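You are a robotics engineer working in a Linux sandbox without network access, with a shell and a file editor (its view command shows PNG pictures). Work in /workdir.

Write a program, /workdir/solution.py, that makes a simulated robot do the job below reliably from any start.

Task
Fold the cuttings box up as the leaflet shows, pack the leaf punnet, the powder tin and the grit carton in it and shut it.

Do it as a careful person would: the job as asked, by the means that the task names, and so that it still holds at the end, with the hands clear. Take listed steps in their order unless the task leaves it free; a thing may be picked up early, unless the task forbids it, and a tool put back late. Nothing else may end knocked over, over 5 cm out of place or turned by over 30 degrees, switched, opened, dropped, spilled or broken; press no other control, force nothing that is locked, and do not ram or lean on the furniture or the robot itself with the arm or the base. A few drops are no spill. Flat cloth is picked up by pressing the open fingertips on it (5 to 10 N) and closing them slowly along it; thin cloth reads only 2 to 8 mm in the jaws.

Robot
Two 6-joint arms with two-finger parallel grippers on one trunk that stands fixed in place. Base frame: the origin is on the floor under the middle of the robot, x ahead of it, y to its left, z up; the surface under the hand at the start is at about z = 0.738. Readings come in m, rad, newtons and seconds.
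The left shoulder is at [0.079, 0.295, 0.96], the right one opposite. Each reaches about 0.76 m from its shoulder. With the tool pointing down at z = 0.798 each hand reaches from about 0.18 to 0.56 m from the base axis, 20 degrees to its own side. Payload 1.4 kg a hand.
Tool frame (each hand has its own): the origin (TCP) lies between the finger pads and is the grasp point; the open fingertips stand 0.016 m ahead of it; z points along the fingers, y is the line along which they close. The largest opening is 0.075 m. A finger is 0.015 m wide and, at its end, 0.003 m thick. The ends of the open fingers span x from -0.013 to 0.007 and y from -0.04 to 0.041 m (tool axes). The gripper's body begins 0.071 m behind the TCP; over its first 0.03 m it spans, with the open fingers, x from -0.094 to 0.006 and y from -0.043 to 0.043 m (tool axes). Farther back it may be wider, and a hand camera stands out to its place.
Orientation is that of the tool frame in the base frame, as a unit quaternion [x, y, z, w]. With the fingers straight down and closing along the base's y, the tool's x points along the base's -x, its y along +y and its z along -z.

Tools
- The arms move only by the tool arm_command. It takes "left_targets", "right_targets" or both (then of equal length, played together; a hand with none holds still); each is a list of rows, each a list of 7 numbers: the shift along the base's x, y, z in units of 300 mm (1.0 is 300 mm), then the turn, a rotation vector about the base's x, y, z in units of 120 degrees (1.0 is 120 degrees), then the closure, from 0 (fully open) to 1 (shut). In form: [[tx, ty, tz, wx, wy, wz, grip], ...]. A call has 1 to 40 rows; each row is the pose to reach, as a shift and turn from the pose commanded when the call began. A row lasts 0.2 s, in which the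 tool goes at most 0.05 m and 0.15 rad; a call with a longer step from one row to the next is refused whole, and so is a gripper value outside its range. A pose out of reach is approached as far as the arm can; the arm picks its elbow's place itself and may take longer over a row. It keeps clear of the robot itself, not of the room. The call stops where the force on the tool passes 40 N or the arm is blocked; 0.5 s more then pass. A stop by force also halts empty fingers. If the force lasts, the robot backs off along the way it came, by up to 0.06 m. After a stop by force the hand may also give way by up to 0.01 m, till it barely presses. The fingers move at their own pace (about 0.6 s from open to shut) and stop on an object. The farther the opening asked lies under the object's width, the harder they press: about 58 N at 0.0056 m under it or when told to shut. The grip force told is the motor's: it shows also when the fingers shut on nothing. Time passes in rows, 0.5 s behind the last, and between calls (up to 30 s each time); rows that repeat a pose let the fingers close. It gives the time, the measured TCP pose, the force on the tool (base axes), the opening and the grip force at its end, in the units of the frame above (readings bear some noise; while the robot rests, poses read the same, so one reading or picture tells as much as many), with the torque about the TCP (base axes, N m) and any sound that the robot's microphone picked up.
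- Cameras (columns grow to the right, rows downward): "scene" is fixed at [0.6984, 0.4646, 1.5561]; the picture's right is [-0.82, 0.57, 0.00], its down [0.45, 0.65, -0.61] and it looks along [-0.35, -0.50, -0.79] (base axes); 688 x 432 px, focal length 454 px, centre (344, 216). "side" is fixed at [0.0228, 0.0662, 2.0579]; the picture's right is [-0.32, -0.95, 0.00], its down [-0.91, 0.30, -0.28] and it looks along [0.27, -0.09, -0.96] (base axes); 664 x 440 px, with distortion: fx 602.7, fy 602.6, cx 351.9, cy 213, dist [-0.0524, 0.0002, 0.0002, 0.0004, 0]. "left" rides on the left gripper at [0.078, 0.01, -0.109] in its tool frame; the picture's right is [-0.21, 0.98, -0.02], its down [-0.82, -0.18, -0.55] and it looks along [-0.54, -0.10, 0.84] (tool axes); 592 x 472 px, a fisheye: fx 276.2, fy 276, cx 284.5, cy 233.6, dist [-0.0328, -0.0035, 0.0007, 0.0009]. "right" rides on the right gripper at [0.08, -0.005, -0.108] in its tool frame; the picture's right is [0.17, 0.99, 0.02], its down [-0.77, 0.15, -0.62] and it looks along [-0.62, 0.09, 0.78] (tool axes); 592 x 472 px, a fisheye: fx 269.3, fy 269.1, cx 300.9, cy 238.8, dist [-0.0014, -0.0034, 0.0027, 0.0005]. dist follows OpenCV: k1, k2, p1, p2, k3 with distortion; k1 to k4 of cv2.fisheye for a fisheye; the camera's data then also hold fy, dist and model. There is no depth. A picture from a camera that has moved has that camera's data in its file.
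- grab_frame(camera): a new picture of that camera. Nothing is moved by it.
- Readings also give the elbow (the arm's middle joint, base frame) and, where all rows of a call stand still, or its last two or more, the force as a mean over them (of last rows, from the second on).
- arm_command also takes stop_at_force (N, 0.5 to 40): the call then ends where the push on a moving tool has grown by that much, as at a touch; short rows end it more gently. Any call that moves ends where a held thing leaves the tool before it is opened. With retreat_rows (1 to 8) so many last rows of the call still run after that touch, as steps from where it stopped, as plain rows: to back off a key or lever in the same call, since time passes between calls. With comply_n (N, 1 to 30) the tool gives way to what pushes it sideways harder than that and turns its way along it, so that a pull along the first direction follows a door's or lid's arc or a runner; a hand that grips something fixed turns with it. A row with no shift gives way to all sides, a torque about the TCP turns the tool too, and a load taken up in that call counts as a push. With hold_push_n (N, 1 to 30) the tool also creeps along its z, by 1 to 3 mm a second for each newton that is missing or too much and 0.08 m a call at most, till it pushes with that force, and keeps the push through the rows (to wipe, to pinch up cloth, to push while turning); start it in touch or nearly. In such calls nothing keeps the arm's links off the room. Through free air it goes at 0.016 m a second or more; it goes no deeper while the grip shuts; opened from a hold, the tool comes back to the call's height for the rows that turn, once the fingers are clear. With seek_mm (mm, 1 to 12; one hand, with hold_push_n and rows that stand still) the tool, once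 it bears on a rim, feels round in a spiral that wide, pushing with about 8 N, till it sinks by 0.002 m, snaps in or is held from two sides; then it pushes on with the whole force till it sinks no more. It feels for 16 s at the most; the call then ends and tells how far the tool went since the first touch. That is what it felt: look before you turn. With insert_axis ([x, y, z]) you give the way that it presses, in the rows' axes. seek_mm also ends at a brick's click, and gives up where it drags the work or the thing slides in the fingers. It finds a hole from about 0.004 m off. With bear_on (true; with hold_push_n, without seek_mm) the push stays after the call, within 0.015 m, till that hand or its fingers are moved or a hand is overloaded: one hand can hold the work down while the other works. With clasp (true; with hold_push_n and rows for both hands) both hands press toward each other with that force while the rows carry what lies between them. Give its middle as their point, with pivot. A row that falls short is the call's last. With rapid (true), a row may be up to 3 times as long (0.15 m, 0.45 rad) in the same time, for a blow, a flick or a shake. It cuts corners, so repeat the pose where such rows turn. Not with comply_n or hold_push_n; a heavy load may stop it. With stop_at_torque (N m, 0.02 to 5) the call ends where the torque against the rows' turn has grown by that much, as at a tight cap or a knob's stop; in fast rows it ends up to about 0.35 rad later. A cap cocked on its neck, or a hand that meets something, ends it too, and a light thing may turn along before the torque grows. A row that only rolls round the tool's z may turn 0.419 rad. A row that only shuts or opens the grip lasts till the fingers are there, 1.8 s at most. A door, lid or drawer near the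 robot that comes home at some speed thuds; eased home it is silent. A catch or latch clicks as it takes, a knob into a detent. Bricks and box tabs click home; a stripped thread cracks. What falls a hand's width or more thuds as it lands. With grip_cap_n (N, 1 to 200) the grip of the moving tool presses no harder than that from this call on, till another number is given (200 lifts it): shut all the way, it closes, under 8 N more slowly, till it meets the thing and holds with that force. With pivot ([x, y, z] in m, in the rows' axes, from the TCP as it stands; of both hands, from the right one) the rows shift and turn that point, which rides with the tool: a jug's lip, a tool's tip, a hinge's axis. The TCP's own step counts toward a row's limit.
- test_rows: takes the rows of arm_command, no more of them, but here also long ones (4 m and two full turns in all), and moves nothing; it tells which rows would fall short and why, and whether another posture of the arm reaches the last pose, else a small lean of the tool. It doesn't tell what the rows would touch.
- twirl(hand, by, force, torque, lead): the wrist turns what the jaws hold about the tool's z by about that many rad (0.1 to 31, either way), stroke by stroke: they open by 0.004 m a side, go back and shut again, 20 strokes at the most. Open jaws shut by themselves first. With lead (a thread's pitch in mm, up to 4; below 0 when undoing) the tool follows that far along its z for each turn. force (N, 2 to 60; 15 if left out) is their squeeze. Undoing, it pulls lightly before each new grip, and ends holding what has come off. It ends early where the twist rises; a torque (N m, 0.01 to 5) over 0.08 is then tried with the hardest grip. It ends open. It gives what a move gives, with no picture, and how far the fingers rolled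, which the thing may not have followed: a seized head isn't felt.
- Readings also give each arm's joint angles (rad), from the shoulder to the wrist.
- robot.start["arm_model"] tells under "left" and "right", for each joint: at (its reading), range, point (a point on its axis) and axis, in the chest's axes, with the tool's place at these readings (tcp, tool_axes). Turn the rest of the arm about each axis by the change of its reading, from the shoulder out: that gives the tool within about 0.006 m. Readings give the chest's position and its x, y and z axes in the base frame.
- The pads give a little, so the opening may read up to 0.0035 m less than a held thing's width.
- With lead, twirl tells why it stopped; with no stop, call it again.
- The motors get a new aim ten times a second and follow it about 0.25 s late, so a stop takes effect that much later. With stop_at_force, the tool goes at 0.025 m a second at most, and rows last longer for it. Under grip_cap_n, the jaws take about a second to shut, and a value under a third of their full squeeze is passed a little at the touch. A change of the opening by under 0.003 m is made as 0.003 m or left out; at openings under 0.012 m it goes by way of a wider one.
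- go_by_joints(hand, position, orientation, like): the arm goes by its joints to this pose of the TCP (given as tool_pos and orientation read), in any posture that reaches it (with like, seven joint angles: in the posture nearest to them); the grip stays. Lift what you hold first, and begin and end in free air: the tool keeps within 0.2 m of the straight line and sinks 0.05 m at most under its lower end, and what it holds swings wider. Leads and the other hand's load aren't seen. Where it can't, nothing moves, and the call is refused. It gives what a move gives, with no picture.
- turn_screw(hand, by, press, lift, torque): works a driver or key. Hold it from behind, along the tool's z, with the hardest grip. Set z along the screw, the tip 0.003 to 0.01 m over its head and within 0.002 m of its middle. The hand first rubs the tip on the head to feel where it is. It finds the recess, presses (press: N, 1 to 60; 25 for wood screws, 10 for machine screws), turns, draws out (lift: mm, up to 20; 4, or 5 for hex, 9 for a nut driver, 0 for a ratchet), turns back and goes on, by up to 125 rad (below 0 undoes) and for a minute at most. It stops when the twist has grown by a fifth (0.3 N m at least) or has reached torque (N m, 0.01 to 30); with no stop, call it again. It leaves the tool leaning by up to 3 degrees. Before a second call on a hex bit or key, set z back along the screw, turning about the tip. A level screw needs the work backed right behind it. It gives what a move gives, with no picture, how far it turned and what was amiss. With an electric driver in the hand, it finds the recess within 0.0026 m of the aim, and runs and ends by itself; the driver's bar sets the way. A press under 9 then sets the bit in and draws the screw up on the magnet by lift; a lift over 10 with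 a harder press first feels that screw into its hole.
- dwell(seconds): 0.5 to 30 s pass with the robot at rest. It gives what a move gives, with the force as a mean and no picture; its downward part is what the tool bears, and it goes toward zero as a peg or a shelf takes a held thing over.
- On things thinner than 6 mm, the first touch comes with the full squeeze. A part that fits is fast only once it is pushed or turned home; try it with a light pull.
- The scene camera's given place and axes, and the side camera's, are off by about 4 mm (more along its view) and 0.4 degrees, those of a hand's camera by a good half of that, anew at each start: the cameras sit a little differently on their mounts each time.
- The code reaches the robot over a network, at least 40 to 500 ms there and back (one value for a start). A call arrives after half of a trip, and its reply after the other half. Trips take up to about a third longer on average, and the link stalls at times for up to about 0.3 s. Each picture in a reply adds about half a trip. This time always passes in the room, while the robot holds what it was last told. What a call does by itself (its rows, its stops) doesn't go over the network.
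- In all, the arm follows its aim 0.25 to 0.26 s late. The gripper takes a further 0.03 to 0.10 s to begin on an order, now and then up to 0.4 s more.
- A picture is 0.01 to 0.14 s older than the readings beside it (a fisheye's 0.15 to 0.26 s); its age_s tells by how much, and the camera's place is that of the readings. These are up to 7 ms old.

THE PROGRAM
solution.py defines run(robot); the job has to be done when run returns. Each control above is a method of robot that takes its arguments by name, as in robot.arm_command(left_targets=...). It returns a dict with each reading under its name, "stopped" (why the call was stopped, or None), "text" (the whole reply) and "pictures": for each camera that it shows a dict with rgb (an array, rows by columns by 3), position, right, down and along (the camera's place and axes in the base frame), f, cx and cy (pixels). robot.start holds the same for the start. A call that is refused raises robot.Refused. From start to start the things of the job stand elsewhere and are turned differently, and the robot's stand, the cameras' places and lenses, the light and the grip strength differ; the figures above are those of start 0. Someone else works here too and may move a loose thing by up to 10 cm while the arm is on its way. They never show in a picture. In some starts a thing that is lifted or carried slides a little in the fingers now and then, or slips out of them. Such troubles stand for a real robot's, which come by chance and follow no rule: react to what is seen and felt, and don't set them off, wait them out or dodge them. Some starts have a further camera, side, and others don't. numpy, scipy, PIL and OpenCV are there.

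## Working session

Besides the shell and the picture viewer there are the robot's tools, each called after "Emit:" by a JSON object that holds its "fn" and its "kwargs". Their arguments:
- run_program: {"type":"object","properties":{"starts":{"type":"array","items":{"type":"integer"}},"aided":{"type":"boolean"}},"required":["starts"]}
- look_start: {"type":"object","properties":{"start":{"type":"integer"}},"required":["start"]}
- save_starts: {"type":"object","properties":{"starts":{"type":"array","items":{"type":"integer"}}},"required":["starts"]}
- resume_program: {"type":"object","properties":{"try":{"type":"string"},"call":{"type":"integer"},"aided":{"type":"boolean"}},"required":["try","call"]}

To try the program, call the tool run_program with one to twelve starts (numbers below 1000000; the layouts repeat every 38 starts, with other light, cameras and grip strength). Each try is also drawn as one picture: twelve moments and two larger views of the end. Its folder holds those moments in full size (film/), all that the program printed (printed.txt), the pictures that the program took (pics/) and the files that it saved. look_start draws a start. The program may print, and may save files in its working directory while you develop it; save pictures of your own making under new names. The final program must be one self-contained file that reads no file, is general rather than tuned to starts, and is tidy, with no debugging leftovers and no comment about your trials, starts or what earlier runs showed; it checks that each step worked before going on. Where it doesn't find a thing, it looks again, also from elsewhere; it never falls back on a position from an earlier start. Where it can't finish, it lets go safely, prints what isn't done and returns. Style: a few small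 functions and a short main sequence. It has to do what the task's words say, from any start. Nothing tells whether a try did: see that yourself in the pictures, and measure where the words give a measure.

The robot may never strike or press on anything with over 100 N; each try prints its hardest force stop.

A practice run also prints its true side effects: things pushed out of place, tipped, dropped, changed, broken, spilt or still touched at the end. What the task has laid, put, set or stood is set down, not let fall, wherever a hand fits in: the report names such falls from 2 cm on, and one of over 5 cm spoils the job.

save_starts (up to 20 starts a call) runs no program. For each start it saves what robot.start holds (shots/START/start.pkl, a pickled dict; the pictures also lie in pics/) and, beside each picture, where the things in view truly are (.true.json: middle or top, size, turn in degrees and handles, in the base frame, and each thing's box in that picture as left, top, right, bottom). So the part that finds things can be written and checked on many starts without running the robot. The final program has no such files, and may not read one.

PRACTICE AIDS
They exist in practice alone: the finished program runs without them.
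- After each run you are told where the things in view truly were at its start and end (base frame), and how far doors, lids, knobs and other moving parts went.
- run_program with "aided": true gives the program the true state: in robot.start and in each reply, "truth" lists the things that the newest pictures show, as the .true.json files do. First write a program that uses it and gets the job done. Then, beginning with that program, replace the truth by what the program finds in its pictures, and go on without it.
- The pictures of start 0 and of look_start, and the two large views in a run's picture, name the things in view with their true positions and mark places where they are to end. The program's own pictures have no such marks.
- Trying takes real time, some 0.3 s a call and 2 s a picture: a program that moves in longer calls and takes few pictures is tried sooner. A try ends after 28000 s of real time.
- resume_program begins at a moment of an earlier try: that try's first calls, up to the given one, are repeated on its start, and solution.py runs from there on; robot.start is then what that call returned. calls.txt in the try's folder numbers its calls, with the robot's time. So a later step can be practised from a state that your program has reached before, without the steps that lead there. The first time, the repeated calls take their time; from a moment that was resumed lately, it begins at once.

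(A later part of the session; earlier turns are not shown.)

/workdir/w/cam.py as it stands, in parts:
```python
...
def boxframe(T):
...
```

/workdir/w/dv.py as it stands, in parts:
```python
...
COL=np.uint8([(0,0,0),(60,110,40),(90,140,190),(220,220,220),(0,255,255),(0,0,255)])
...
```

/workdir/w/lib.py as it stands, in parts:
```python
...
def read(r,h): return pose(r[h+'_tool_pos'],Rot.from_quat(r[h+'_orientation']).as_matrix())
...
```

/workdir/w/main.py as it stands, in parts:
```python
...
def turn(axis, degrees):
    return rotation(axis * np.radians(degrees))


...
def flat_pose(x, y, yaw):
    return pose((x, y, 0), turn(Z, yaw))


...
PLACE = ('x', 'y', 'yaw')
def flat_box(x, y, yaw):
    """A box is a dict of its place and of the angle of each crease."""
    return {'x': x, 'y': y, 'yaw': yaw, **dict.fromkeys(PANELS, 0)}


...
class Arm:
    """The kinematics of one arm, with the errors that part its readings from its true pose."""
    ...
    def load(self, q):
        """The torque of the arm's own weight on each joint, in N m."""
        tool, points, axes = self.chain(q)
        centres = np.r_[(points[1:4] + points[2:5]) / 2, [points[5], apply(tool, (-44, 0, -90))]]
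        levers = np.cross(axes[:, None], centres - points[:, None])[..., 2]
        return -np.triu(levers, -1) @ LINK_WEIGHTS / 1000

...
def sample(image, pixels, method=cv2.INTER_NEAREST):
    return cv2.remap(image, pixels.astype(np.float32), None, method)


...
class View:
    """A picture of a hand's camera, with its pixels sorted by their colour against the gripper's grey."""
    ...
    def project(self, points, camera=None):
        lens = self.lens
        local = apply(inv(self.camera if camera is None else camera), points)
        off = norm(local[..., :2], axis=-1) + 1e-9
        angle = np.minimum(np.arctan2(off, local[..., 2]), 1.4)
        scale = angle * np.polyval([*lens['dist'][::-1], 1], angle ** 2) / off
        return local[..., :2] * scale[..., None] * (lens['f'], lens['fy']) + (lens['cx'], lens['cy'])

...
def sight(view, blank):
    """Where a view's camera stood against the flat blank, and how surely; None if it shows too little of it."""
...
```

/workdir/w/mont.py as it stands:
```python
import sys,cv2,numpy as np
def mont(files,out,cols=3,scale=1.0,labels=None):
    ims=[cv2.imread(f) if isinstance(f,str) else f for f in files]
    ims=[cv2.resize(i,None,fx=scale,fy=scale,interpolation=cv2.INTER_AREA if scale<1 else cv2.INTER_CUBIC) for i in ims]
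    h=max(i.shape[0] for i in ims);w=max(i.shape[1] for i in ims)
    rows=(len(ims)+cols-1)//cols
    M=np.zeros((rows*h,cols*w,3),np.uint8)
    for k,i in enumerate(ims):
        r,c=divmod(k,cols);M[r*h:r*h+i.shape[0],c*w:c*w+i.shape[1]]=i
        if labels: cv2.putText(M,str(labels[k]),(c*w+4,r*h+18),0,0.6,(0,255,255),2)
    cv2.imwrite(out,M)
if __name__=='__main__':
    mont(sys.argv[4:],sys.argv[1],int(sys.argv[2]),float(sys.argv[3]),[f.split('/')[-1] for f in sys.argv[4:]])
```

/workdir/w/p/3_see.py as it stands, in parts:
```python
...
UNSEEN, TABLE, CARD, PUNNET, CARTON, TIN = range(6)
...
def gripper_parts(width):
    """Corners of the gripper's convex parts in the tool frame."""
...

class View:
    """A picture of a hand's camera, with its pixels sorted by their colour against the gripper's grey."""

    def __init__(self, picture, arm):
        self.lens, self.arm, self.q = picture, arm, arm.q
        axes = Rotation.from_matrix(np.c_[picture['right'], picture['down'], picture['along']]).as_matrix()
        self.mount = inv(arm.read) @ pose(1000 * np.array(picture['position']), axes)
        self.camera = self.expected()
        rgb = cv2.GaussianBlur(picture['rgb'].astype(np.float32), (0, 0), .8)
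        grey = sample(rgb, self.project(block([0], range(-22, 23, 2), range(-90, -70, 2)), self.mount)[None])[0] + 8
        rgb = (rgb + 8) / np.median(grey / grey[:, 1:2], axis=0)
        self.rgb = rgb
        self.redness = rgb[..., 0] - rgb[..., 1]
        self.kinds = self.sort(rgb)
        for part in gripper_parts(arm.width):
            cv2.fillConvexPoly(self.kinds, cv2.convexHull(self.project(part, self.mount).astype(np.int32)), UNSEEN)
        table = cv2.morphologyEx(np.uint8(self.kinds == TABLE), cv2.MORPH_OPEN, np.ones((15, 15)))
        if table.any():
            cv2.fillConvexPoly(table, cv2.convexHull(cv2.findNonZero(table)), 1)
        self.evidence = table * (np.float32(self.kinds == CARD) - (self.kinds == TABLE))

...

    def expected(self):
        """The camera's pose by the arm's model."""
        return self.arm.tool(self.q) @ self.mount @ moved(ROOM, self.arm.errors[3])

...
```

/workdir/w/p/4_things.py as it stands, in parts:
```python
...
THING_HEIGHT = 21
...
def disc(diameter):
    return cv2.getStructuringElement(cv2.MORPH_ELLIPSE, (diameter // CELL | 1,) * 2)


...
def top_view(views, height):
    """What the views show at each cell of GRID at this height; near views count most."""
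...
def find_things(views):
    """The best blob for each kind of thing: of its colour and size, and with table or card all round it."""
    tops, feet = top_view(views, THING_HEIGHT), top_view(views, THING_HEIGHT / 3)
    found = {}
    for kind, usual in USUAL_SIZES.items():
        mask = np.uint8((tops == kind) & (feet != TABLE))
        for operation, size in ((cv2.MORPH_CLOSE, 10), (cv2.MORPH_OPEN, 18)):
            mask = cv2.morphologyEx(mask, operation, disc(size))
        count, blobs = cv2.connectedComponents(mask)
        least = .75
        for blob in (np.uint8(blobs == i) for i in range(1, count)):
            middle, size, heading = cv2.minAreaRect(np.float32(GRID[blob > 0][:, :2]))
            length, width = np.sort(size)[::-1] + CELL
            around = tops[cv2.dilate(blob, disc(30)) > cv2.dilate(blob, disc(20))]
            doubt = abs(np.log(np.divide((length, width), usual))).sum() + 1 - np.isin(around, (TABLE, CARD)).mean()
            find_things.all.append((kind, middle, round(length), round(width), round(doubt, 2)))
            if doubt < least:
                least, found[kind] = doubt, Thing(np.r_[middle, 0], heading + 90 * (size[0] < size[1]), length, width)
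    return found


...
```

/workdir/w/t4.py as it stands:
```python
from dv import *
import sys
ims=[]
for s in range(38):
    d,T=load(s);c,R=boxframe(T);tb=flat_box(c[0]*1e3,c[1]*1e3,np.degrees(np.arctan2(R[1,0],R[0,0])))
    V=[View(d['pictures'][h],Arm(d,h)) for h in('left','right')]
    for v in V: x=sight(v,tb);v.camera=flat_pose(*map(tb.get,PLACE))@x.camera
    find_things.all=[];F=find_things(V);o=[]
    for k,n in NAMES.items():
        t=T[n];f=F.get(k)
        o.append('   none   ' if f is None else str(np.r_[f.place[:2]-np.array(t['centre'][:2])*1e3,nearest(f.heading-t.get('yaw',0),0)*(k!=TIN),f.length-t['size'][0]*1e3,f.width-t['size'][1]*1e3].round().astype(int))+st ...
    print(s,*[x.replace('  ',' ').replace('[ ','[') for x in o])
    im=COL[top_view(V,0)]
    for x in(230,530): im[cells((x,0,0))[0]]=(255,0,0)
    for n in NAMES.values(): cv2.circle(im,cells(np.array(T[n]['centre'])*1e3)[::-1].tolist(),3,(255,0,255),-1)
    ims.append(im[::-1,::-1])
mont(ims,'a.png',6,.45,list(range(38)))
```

View /workdir/w/a.png

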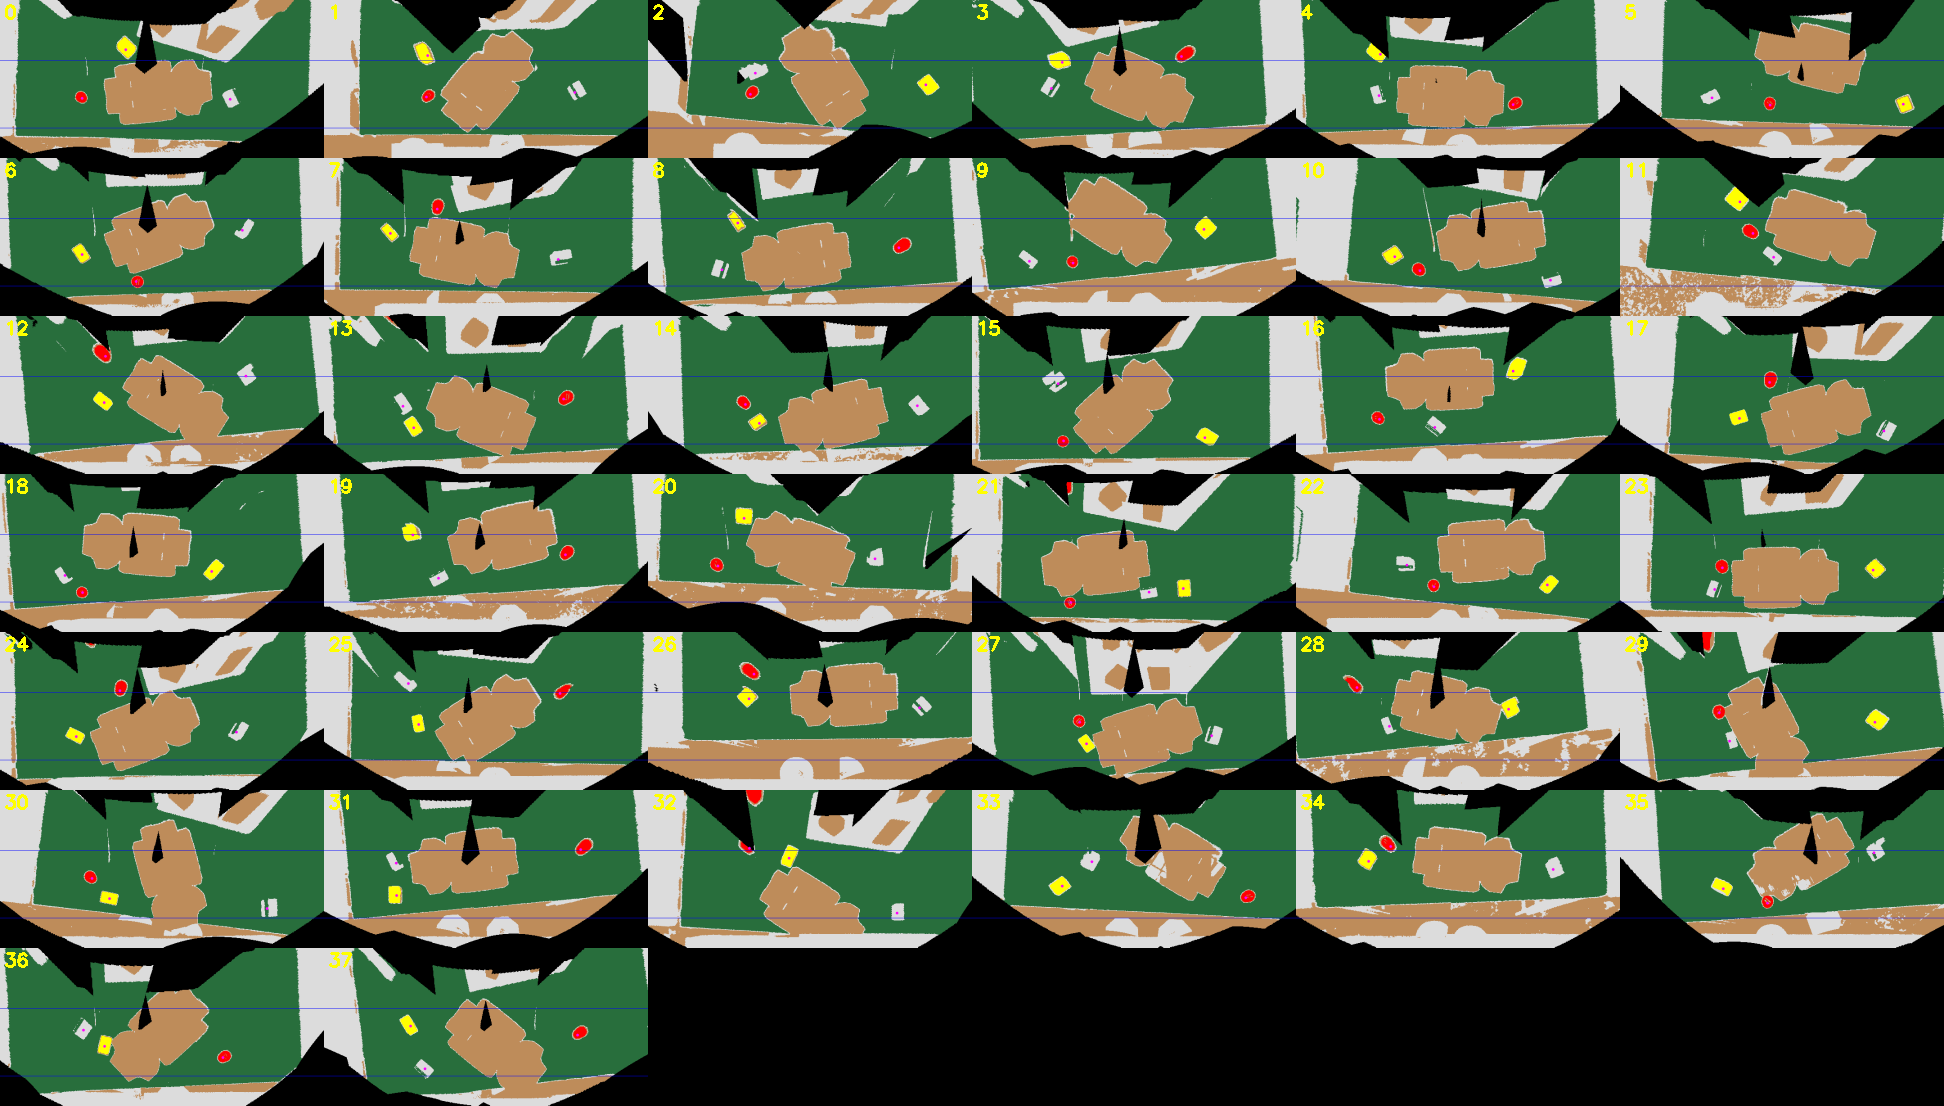

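```bash
cd /workdir/w; cat > t5.py <<'E'
from dv import *
ims=[]
for s in(1,3,8,15,26,30,13,12,33,35):
    d,T=load(s);c,R=boxframe(T);tb=flat_box(c[0]*1e3,c[1]*1e3,np.degrees(np.arctan2(R[1,0],R[0,0])))
    p=np.array(T['leaf punnet']['centre'])*1e3;p[2]=21;h='left' if p[1]>0 else 'right';k=.5
    if s in(33,35): p=c*[1e3,1e3,0];k=2.2;h='right'
    v=View(d['pictures'][h],Arm(d,h));x=sight(v,tb);v.camera=flat_pose(*map(tb.get,PLACE))@x.camera
    G=np.stack(np.meshgrid(np.arange(-100,100)*k,np.arange(-100,100)*k,[0]),-1)[:,:,0]@turn(Z,T['leaf punnet']['yaw']).T+p
    u=v.project(G);rgb=sample(v.rgb,u,1);ch=-np.diff(np.log(rgb+1e-3))
    ims+=[sample(v.lens['rgb'],u,2)[...,::-1],np.clip(np.dstack([128-ch[...,1]*300,128+0*ch[...,1],128+ch[...,0]*300]),0,255).astype(np.uint8),COL[sample(v.kinds,u)]]
    if s in(1,3,8,30,33,35):
      for nm,a in(('G',rgb[...,1]),('rg',ch[...,0]*100),('gb',ch[...,1]*100)): print(s,nm,*np.median(a[30:175:7,60:140],1).round().astype(int))
mont(ims,'a.png',9,1)
E
python t5.py
```

```text
1 G 118 115 119 126 142 152 128 132 132 137 145 143 139 138 138 136 119 107 108 109 110
1 rg -3 -2 -4 -14 -21 -20 -18 -7 -3 -3 -2 -3 -4 -5 -6 -9 -15 -23 -26 -26 -26
1 gb 5 4 6 14 20 20 18 8 6 5 4 4 4 4 5 7 12 17 19 19 19
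3 G 113 117 132 159 190 196 164 167 166 171 186 200 187 177 177 179 172 154 154 156 158
3 rg -6 -1 -5 -19 -22 -21 -20 -8 -1 -2 -2 -1 -2 -4 -5 -6 -11 -21 -26 -26 -25
3 gb 12 9 11 20 20 19 21 8 5 6 6 4 5 6 7 8 13 24 29 29 29
8 G 119 131 134 171 183 229 183 182 180 186 203 213 208 183 181 181 180 153 140 141 143
8 rg -6 -1 -1 -12 -23 -18 -22 -11 -1 -1 -2 -1 -1 -3 -4 -4 -7 -12 -18 -18 -18
8 gb 7 6 6 11 19 15 19 10 3 3 4 3 3 3 3 4 4 6 8 8 8
30 G 123 130 147 162 188 184 161 157 159 165 173 186 183 173 172 174 171 157 142 138 139
30 rg -3 -5 -13 -24 -25 -24 -20 -9 -3 -2 -2 -1 -3 -5 -6 -7 -10 -14 -19 -22 -23
30 gb 7 8 14 23 24 24 22 10 6 6 5 4 4 5 5 5 6 8 10 11 11
33 G 72 127 133 167 168 169 177 181 181 181 180 179 179 181 169 180 180 180 175 184 186
33 rg 3 11 9 13 13 13 14 14 14 14 14 14 14 14 13 14 14 14 13 13 14
33 gb 9 16 19 19 19 19 19 19 20 19 20 20 19 19 20 19 19 19 18 19 19
35 G 217 214 200 214 211 213 217 219 215 71 62 102 213 210 195 205 202 201 191 206 204
35 rg 7 8 11 8 9 8 7 6 5 -1 -3 6 8 10 10 12 13 13 12 12 12
35 gb 17 17 17 17 17 17 17 17 16 9 10 15 17 17 18 18 18 18 18 18 18
```

View /workdir/w/a.png

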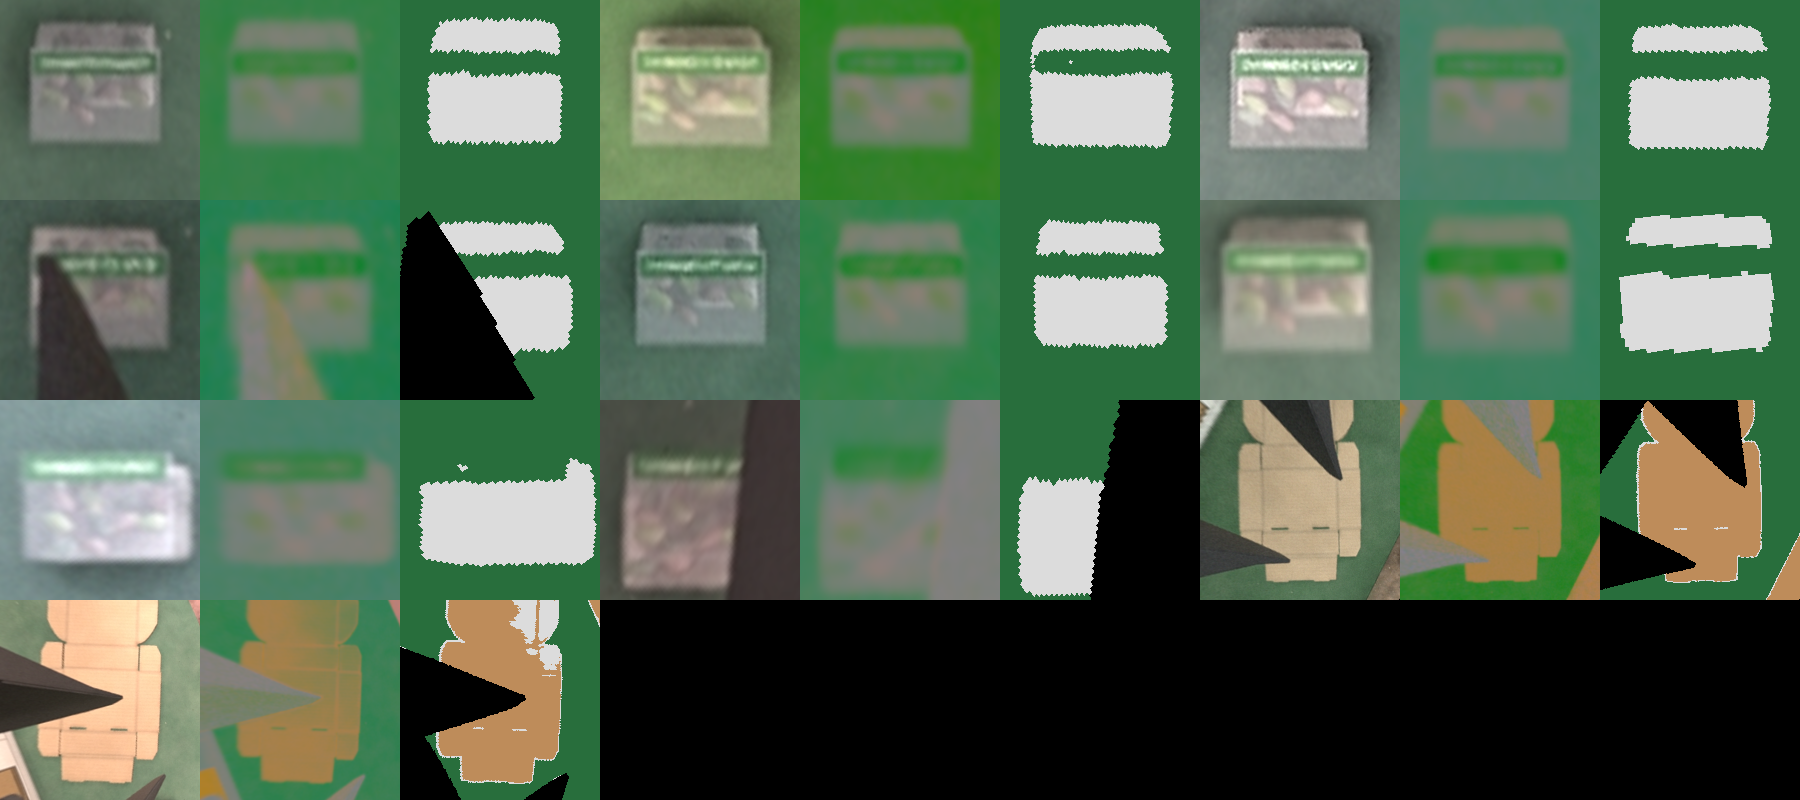

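```bash
cd /workdir; python - <<'E'
f='w/p/3_see.py';s=open(f).read()
a=s.index("        rgb = (rgb + 8) /");b=s.index("    def expected(self)")
s=s[:a]+'''        clipped = rgb[..., 0] > 240
        rgb = (rgb + 8) / np.median(grey / grey[:, 1:2], axis=0)
        self.redness = rgb[..., 0] - rgb[..., 1]
        self.kinds = sort_pixels(rgb, clipped)
        for part in gripper_parts(arm.width):
            cv2.fillConvexPoly(self.kinds, cv2.convexHull(self.project(part, self.mount).astype(np.int32)), UNSEEN)
        self.evidence = table_top(self.kinds) * (np.float32(self.kinds == CARD) - (self.kinds == TABLE))

'''+s[b:]
s=s.replace('''class View:''','''def sort_pixels(rgb, clipped):
    """The kind of each pixel of a white-balanced picture. What is of no other kind may be the punnet."""
    red, yellow = np.moveaxis(-np.diff(np.log(rgb)), -1, 0)
    dark = rgb.max(-1) < 24
    greens = red[~dark & (red < -.09) & (red > -.4)]
    usual = np.median(greens) if len(greens) else -.2
    green = (red < .62 * usual) & (red > usual - .13)
    even = rgb[..., 1] * cv2.blur(1. * green, (61, 61)) < 1.15 * cv2.blur(green * rgb[..., 1], (61, 61))
    rules = {UNSEEN: dark, TABLE: green & even, TIN: (red > .4) & (red > yellow),
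             CARTON: (yellow > .55) & (rgb[..., 0] > 90),
             CARD: (red > .02) & (red + yellow > .17) | clipped & (yellow > .09)}
    return np.uint8(np.select(list(rules.values()), list(rules), PUNNET))


def table_top(kinds):
    """The convex region that the table spans."""
    table = cv2.morphologyEx(np.uint8(kinds == TABLE), cv2.MORPH_OPEN, np.ones((15, 15)))
    return cv2.fillConvexPoly(table, cv2.convexHull(cv2.findNonZero(table)), 1) if table.any() else table


class View:''')
open(f,'w').write(s)
f='w/p/4_things.py';s=open(f).read()
s=s.replace("top_view(views, THING_HEIGHT / 3)","top_view(views, 3)")
s=s.replace('''        mask = np.uint8((tops == kind) & (feet != TABLE))
        for operation, size in ((cv2.MORPH_CLOSE, 10), (cv2.MORPH_OPEN, 18)):
            mask = cv2.morphologyEx(mask, operation, disc(size))
        count, blobs = cv2.connectedComponents(mask)
''','''        top, foot = (cv2.morphologyEx(np.uint8(level == kind), cv2.MORPH_CLOSE, disc(14)) for level in (tops, feet))
        count, blobs = cv2.connectedComponents(cv2.morphologyEx(top & foot & table_top(feet), cv2.MORPH_OPEN, disc(18)))
''')
open(f,'w').write(s)
E
./mk; cd w; python t4.py
```

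```text
0 [-1 4 -2 3 -3][0.2] [0 -1 -1 3 6][0.48] [0 0 0 -1 -3][0.21]
1 [2 3 0 1 1][0.29] [-3 2 4 -1 -5][0.44] [-2 1 0 -4 -6][0.56]
2 [1 -1 -1 2 2][0.3] [-4 0 -1 1 4][0.47] [3 0 0 -2 -2][0.34]
3 [-1 -2 1 4 2][0.08] [-3 -4 -2 0 4][0.32] [-1 -1 0 2 -2][0.35]
4 [-1 0 0 2 1][0.03]   none   [0 2 0 -3 -4][0.31]
5 [2 -2 -1 1 0][0.32] [-1 8 0 -3 -4][0.47] [2 1 0 0 -1][0.07]
6 [-2 2 0 5 2][0.21] [1 -2 -1 -1 -1][0.09] [0 0 0 1 0][0.07]
7 [2 1 1 3 2][0.34, 1.03] [-1 -2 4 -3 -3][0.44] [-2 0 0 0 -2][0.29]
8 [-1 0 0 2 3][0.1, 0.89] [-1 -1 4 -7 -3][0.67] [1 -1 0 3 -1][0.4]
9 [5 -2 -2 4 -1][0.15] [-3 2 1 5 10][0.58] [2 0 0 -3 -3][0.26]
10 [-1 1 -1 2 0][0.1] [-1 -1 0 -1 1][0.3] [0 1 0 -1 -1][0.06]
11 [2 0 -1 4 2][0.04]   none   [0 -1 0 0 -2][0.24]
12 [-1 3 0 3 9][0.54, 0.88] [-1 0 -1 5 6][0.26] [-1 1 0 2 -2][0.45]
13 [3 -3 -1 4 1][0.21] [3 -3 -1 2 1][0.18] [-3 -1 0 0 0][0.28]
14 [-3 3 -1 3 -1][0.39] [3 0 0 -4 -9][0.59] [-1 -1 0 -2 -4][0.52]
15 [0 1 1 6 7][0.3] [3 2 0 3 5][0.38] [-1 -1 0 0 0][0.06]
16 [0 0 0 1 0][0.16] [-2 2 0 2 6][0.55] [0 0 0 -3 -3][0.21]
17 [1 0 2 1 1][0.12] [0 0 1 4 4][0.11] [1 -2 0 0 0][0.33]
18 [-3 3 4 1 -4][0.21] [-1 2 -1 4 4][0.31] [1 0 0 -1 -3][0.19]
19 [-1 -1 0 3 -1][0.07] [-2 3 6 -4 8][0.69] [0 2 0 0 -2][0.24]
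20 [1 4 1 3 10][0.24] [-3 0 3 4 5][0.39] [0 1 0 -1 -1][0.11]
21 [-2 1 0 4 1][0.05, 0.99] [-2 2 1 1 0][0.12] [1 1 0 -2 -2][0.21]
22 [-1 -1 0 -1 2][0.13] [0 1 -2 4 4][0.13] [0 0 0 -3 -3][0.14]
23 [0 -2 1 4 3][0.02] [0 1 1 2 3][0.29] [1 0 0 0 -2][0.09]
24 [-1 2 1 3 2][0.19] [1 -1 -1 2 3][0.07] [0 0 0 2 0][0.22]
25 [-3 1 -1 8 0][0.24] [0 0 0 3 2][0.04] [-3 4 0 -3 -3][0.5]
26 [-1 0 0 1 2][0.27] [-1 0 0 0 4][0.55] [2 0 0 -2 -2][0.38]
27 [0 0 -1 1 3][0.13, 0.84, 1.09] [1 -2 -1 1 2][0.1] [1 -1 0 -1 -3][0.21]
28 [0 2 0 2 -1][0.12] [-1 3 1 2 -1][0.49] [-3 -1 0 -1 -3][0.59]
29 [2 -8 1 4 7][0.1, 0.91] [2 5 -2 -2 2][0.47] [-1 -2 0 -2 -3][0.14]
30 [2 2 -2 1 1][0.36] [0 -1 -1 1 3][0.13] [0 0 0 -2 -2][0.21]
31 [-1 -2 1 1 1][0.27] [1 0 -1 4 -1][0.13] [-2 0 0 3 -1][0.32]
32 [1 3 0 4 -1][0.2] [-1 1 0 3 3][0.39]   none  
33 [-4 -2 3 3 1][0.08] [-5 -3 3 0 3][0.38] [4 1 0 -2 -4][0.16]
34 [-1 2 -1 3 3][0.43] [0 -2 -1 1 1][0.33] [-3 -1 0 -6 -6][0.54]
35 [-1 2 2 3 13][0.43] [3 -6 -4 -1 -1][0.34] [2 0 0 -2 -2][0.08]
36 [-2 -1 -1 2 0][0.18, 1.02] [-1 -1 -1 -3 1][0.19] [-1 2 0 -1 -1][0.27]
37 [-2 -2 -3 2 1][0.02] [-5 -1 -1 3 2][0.2] [3 2 0 -3 -3][0.44]
```

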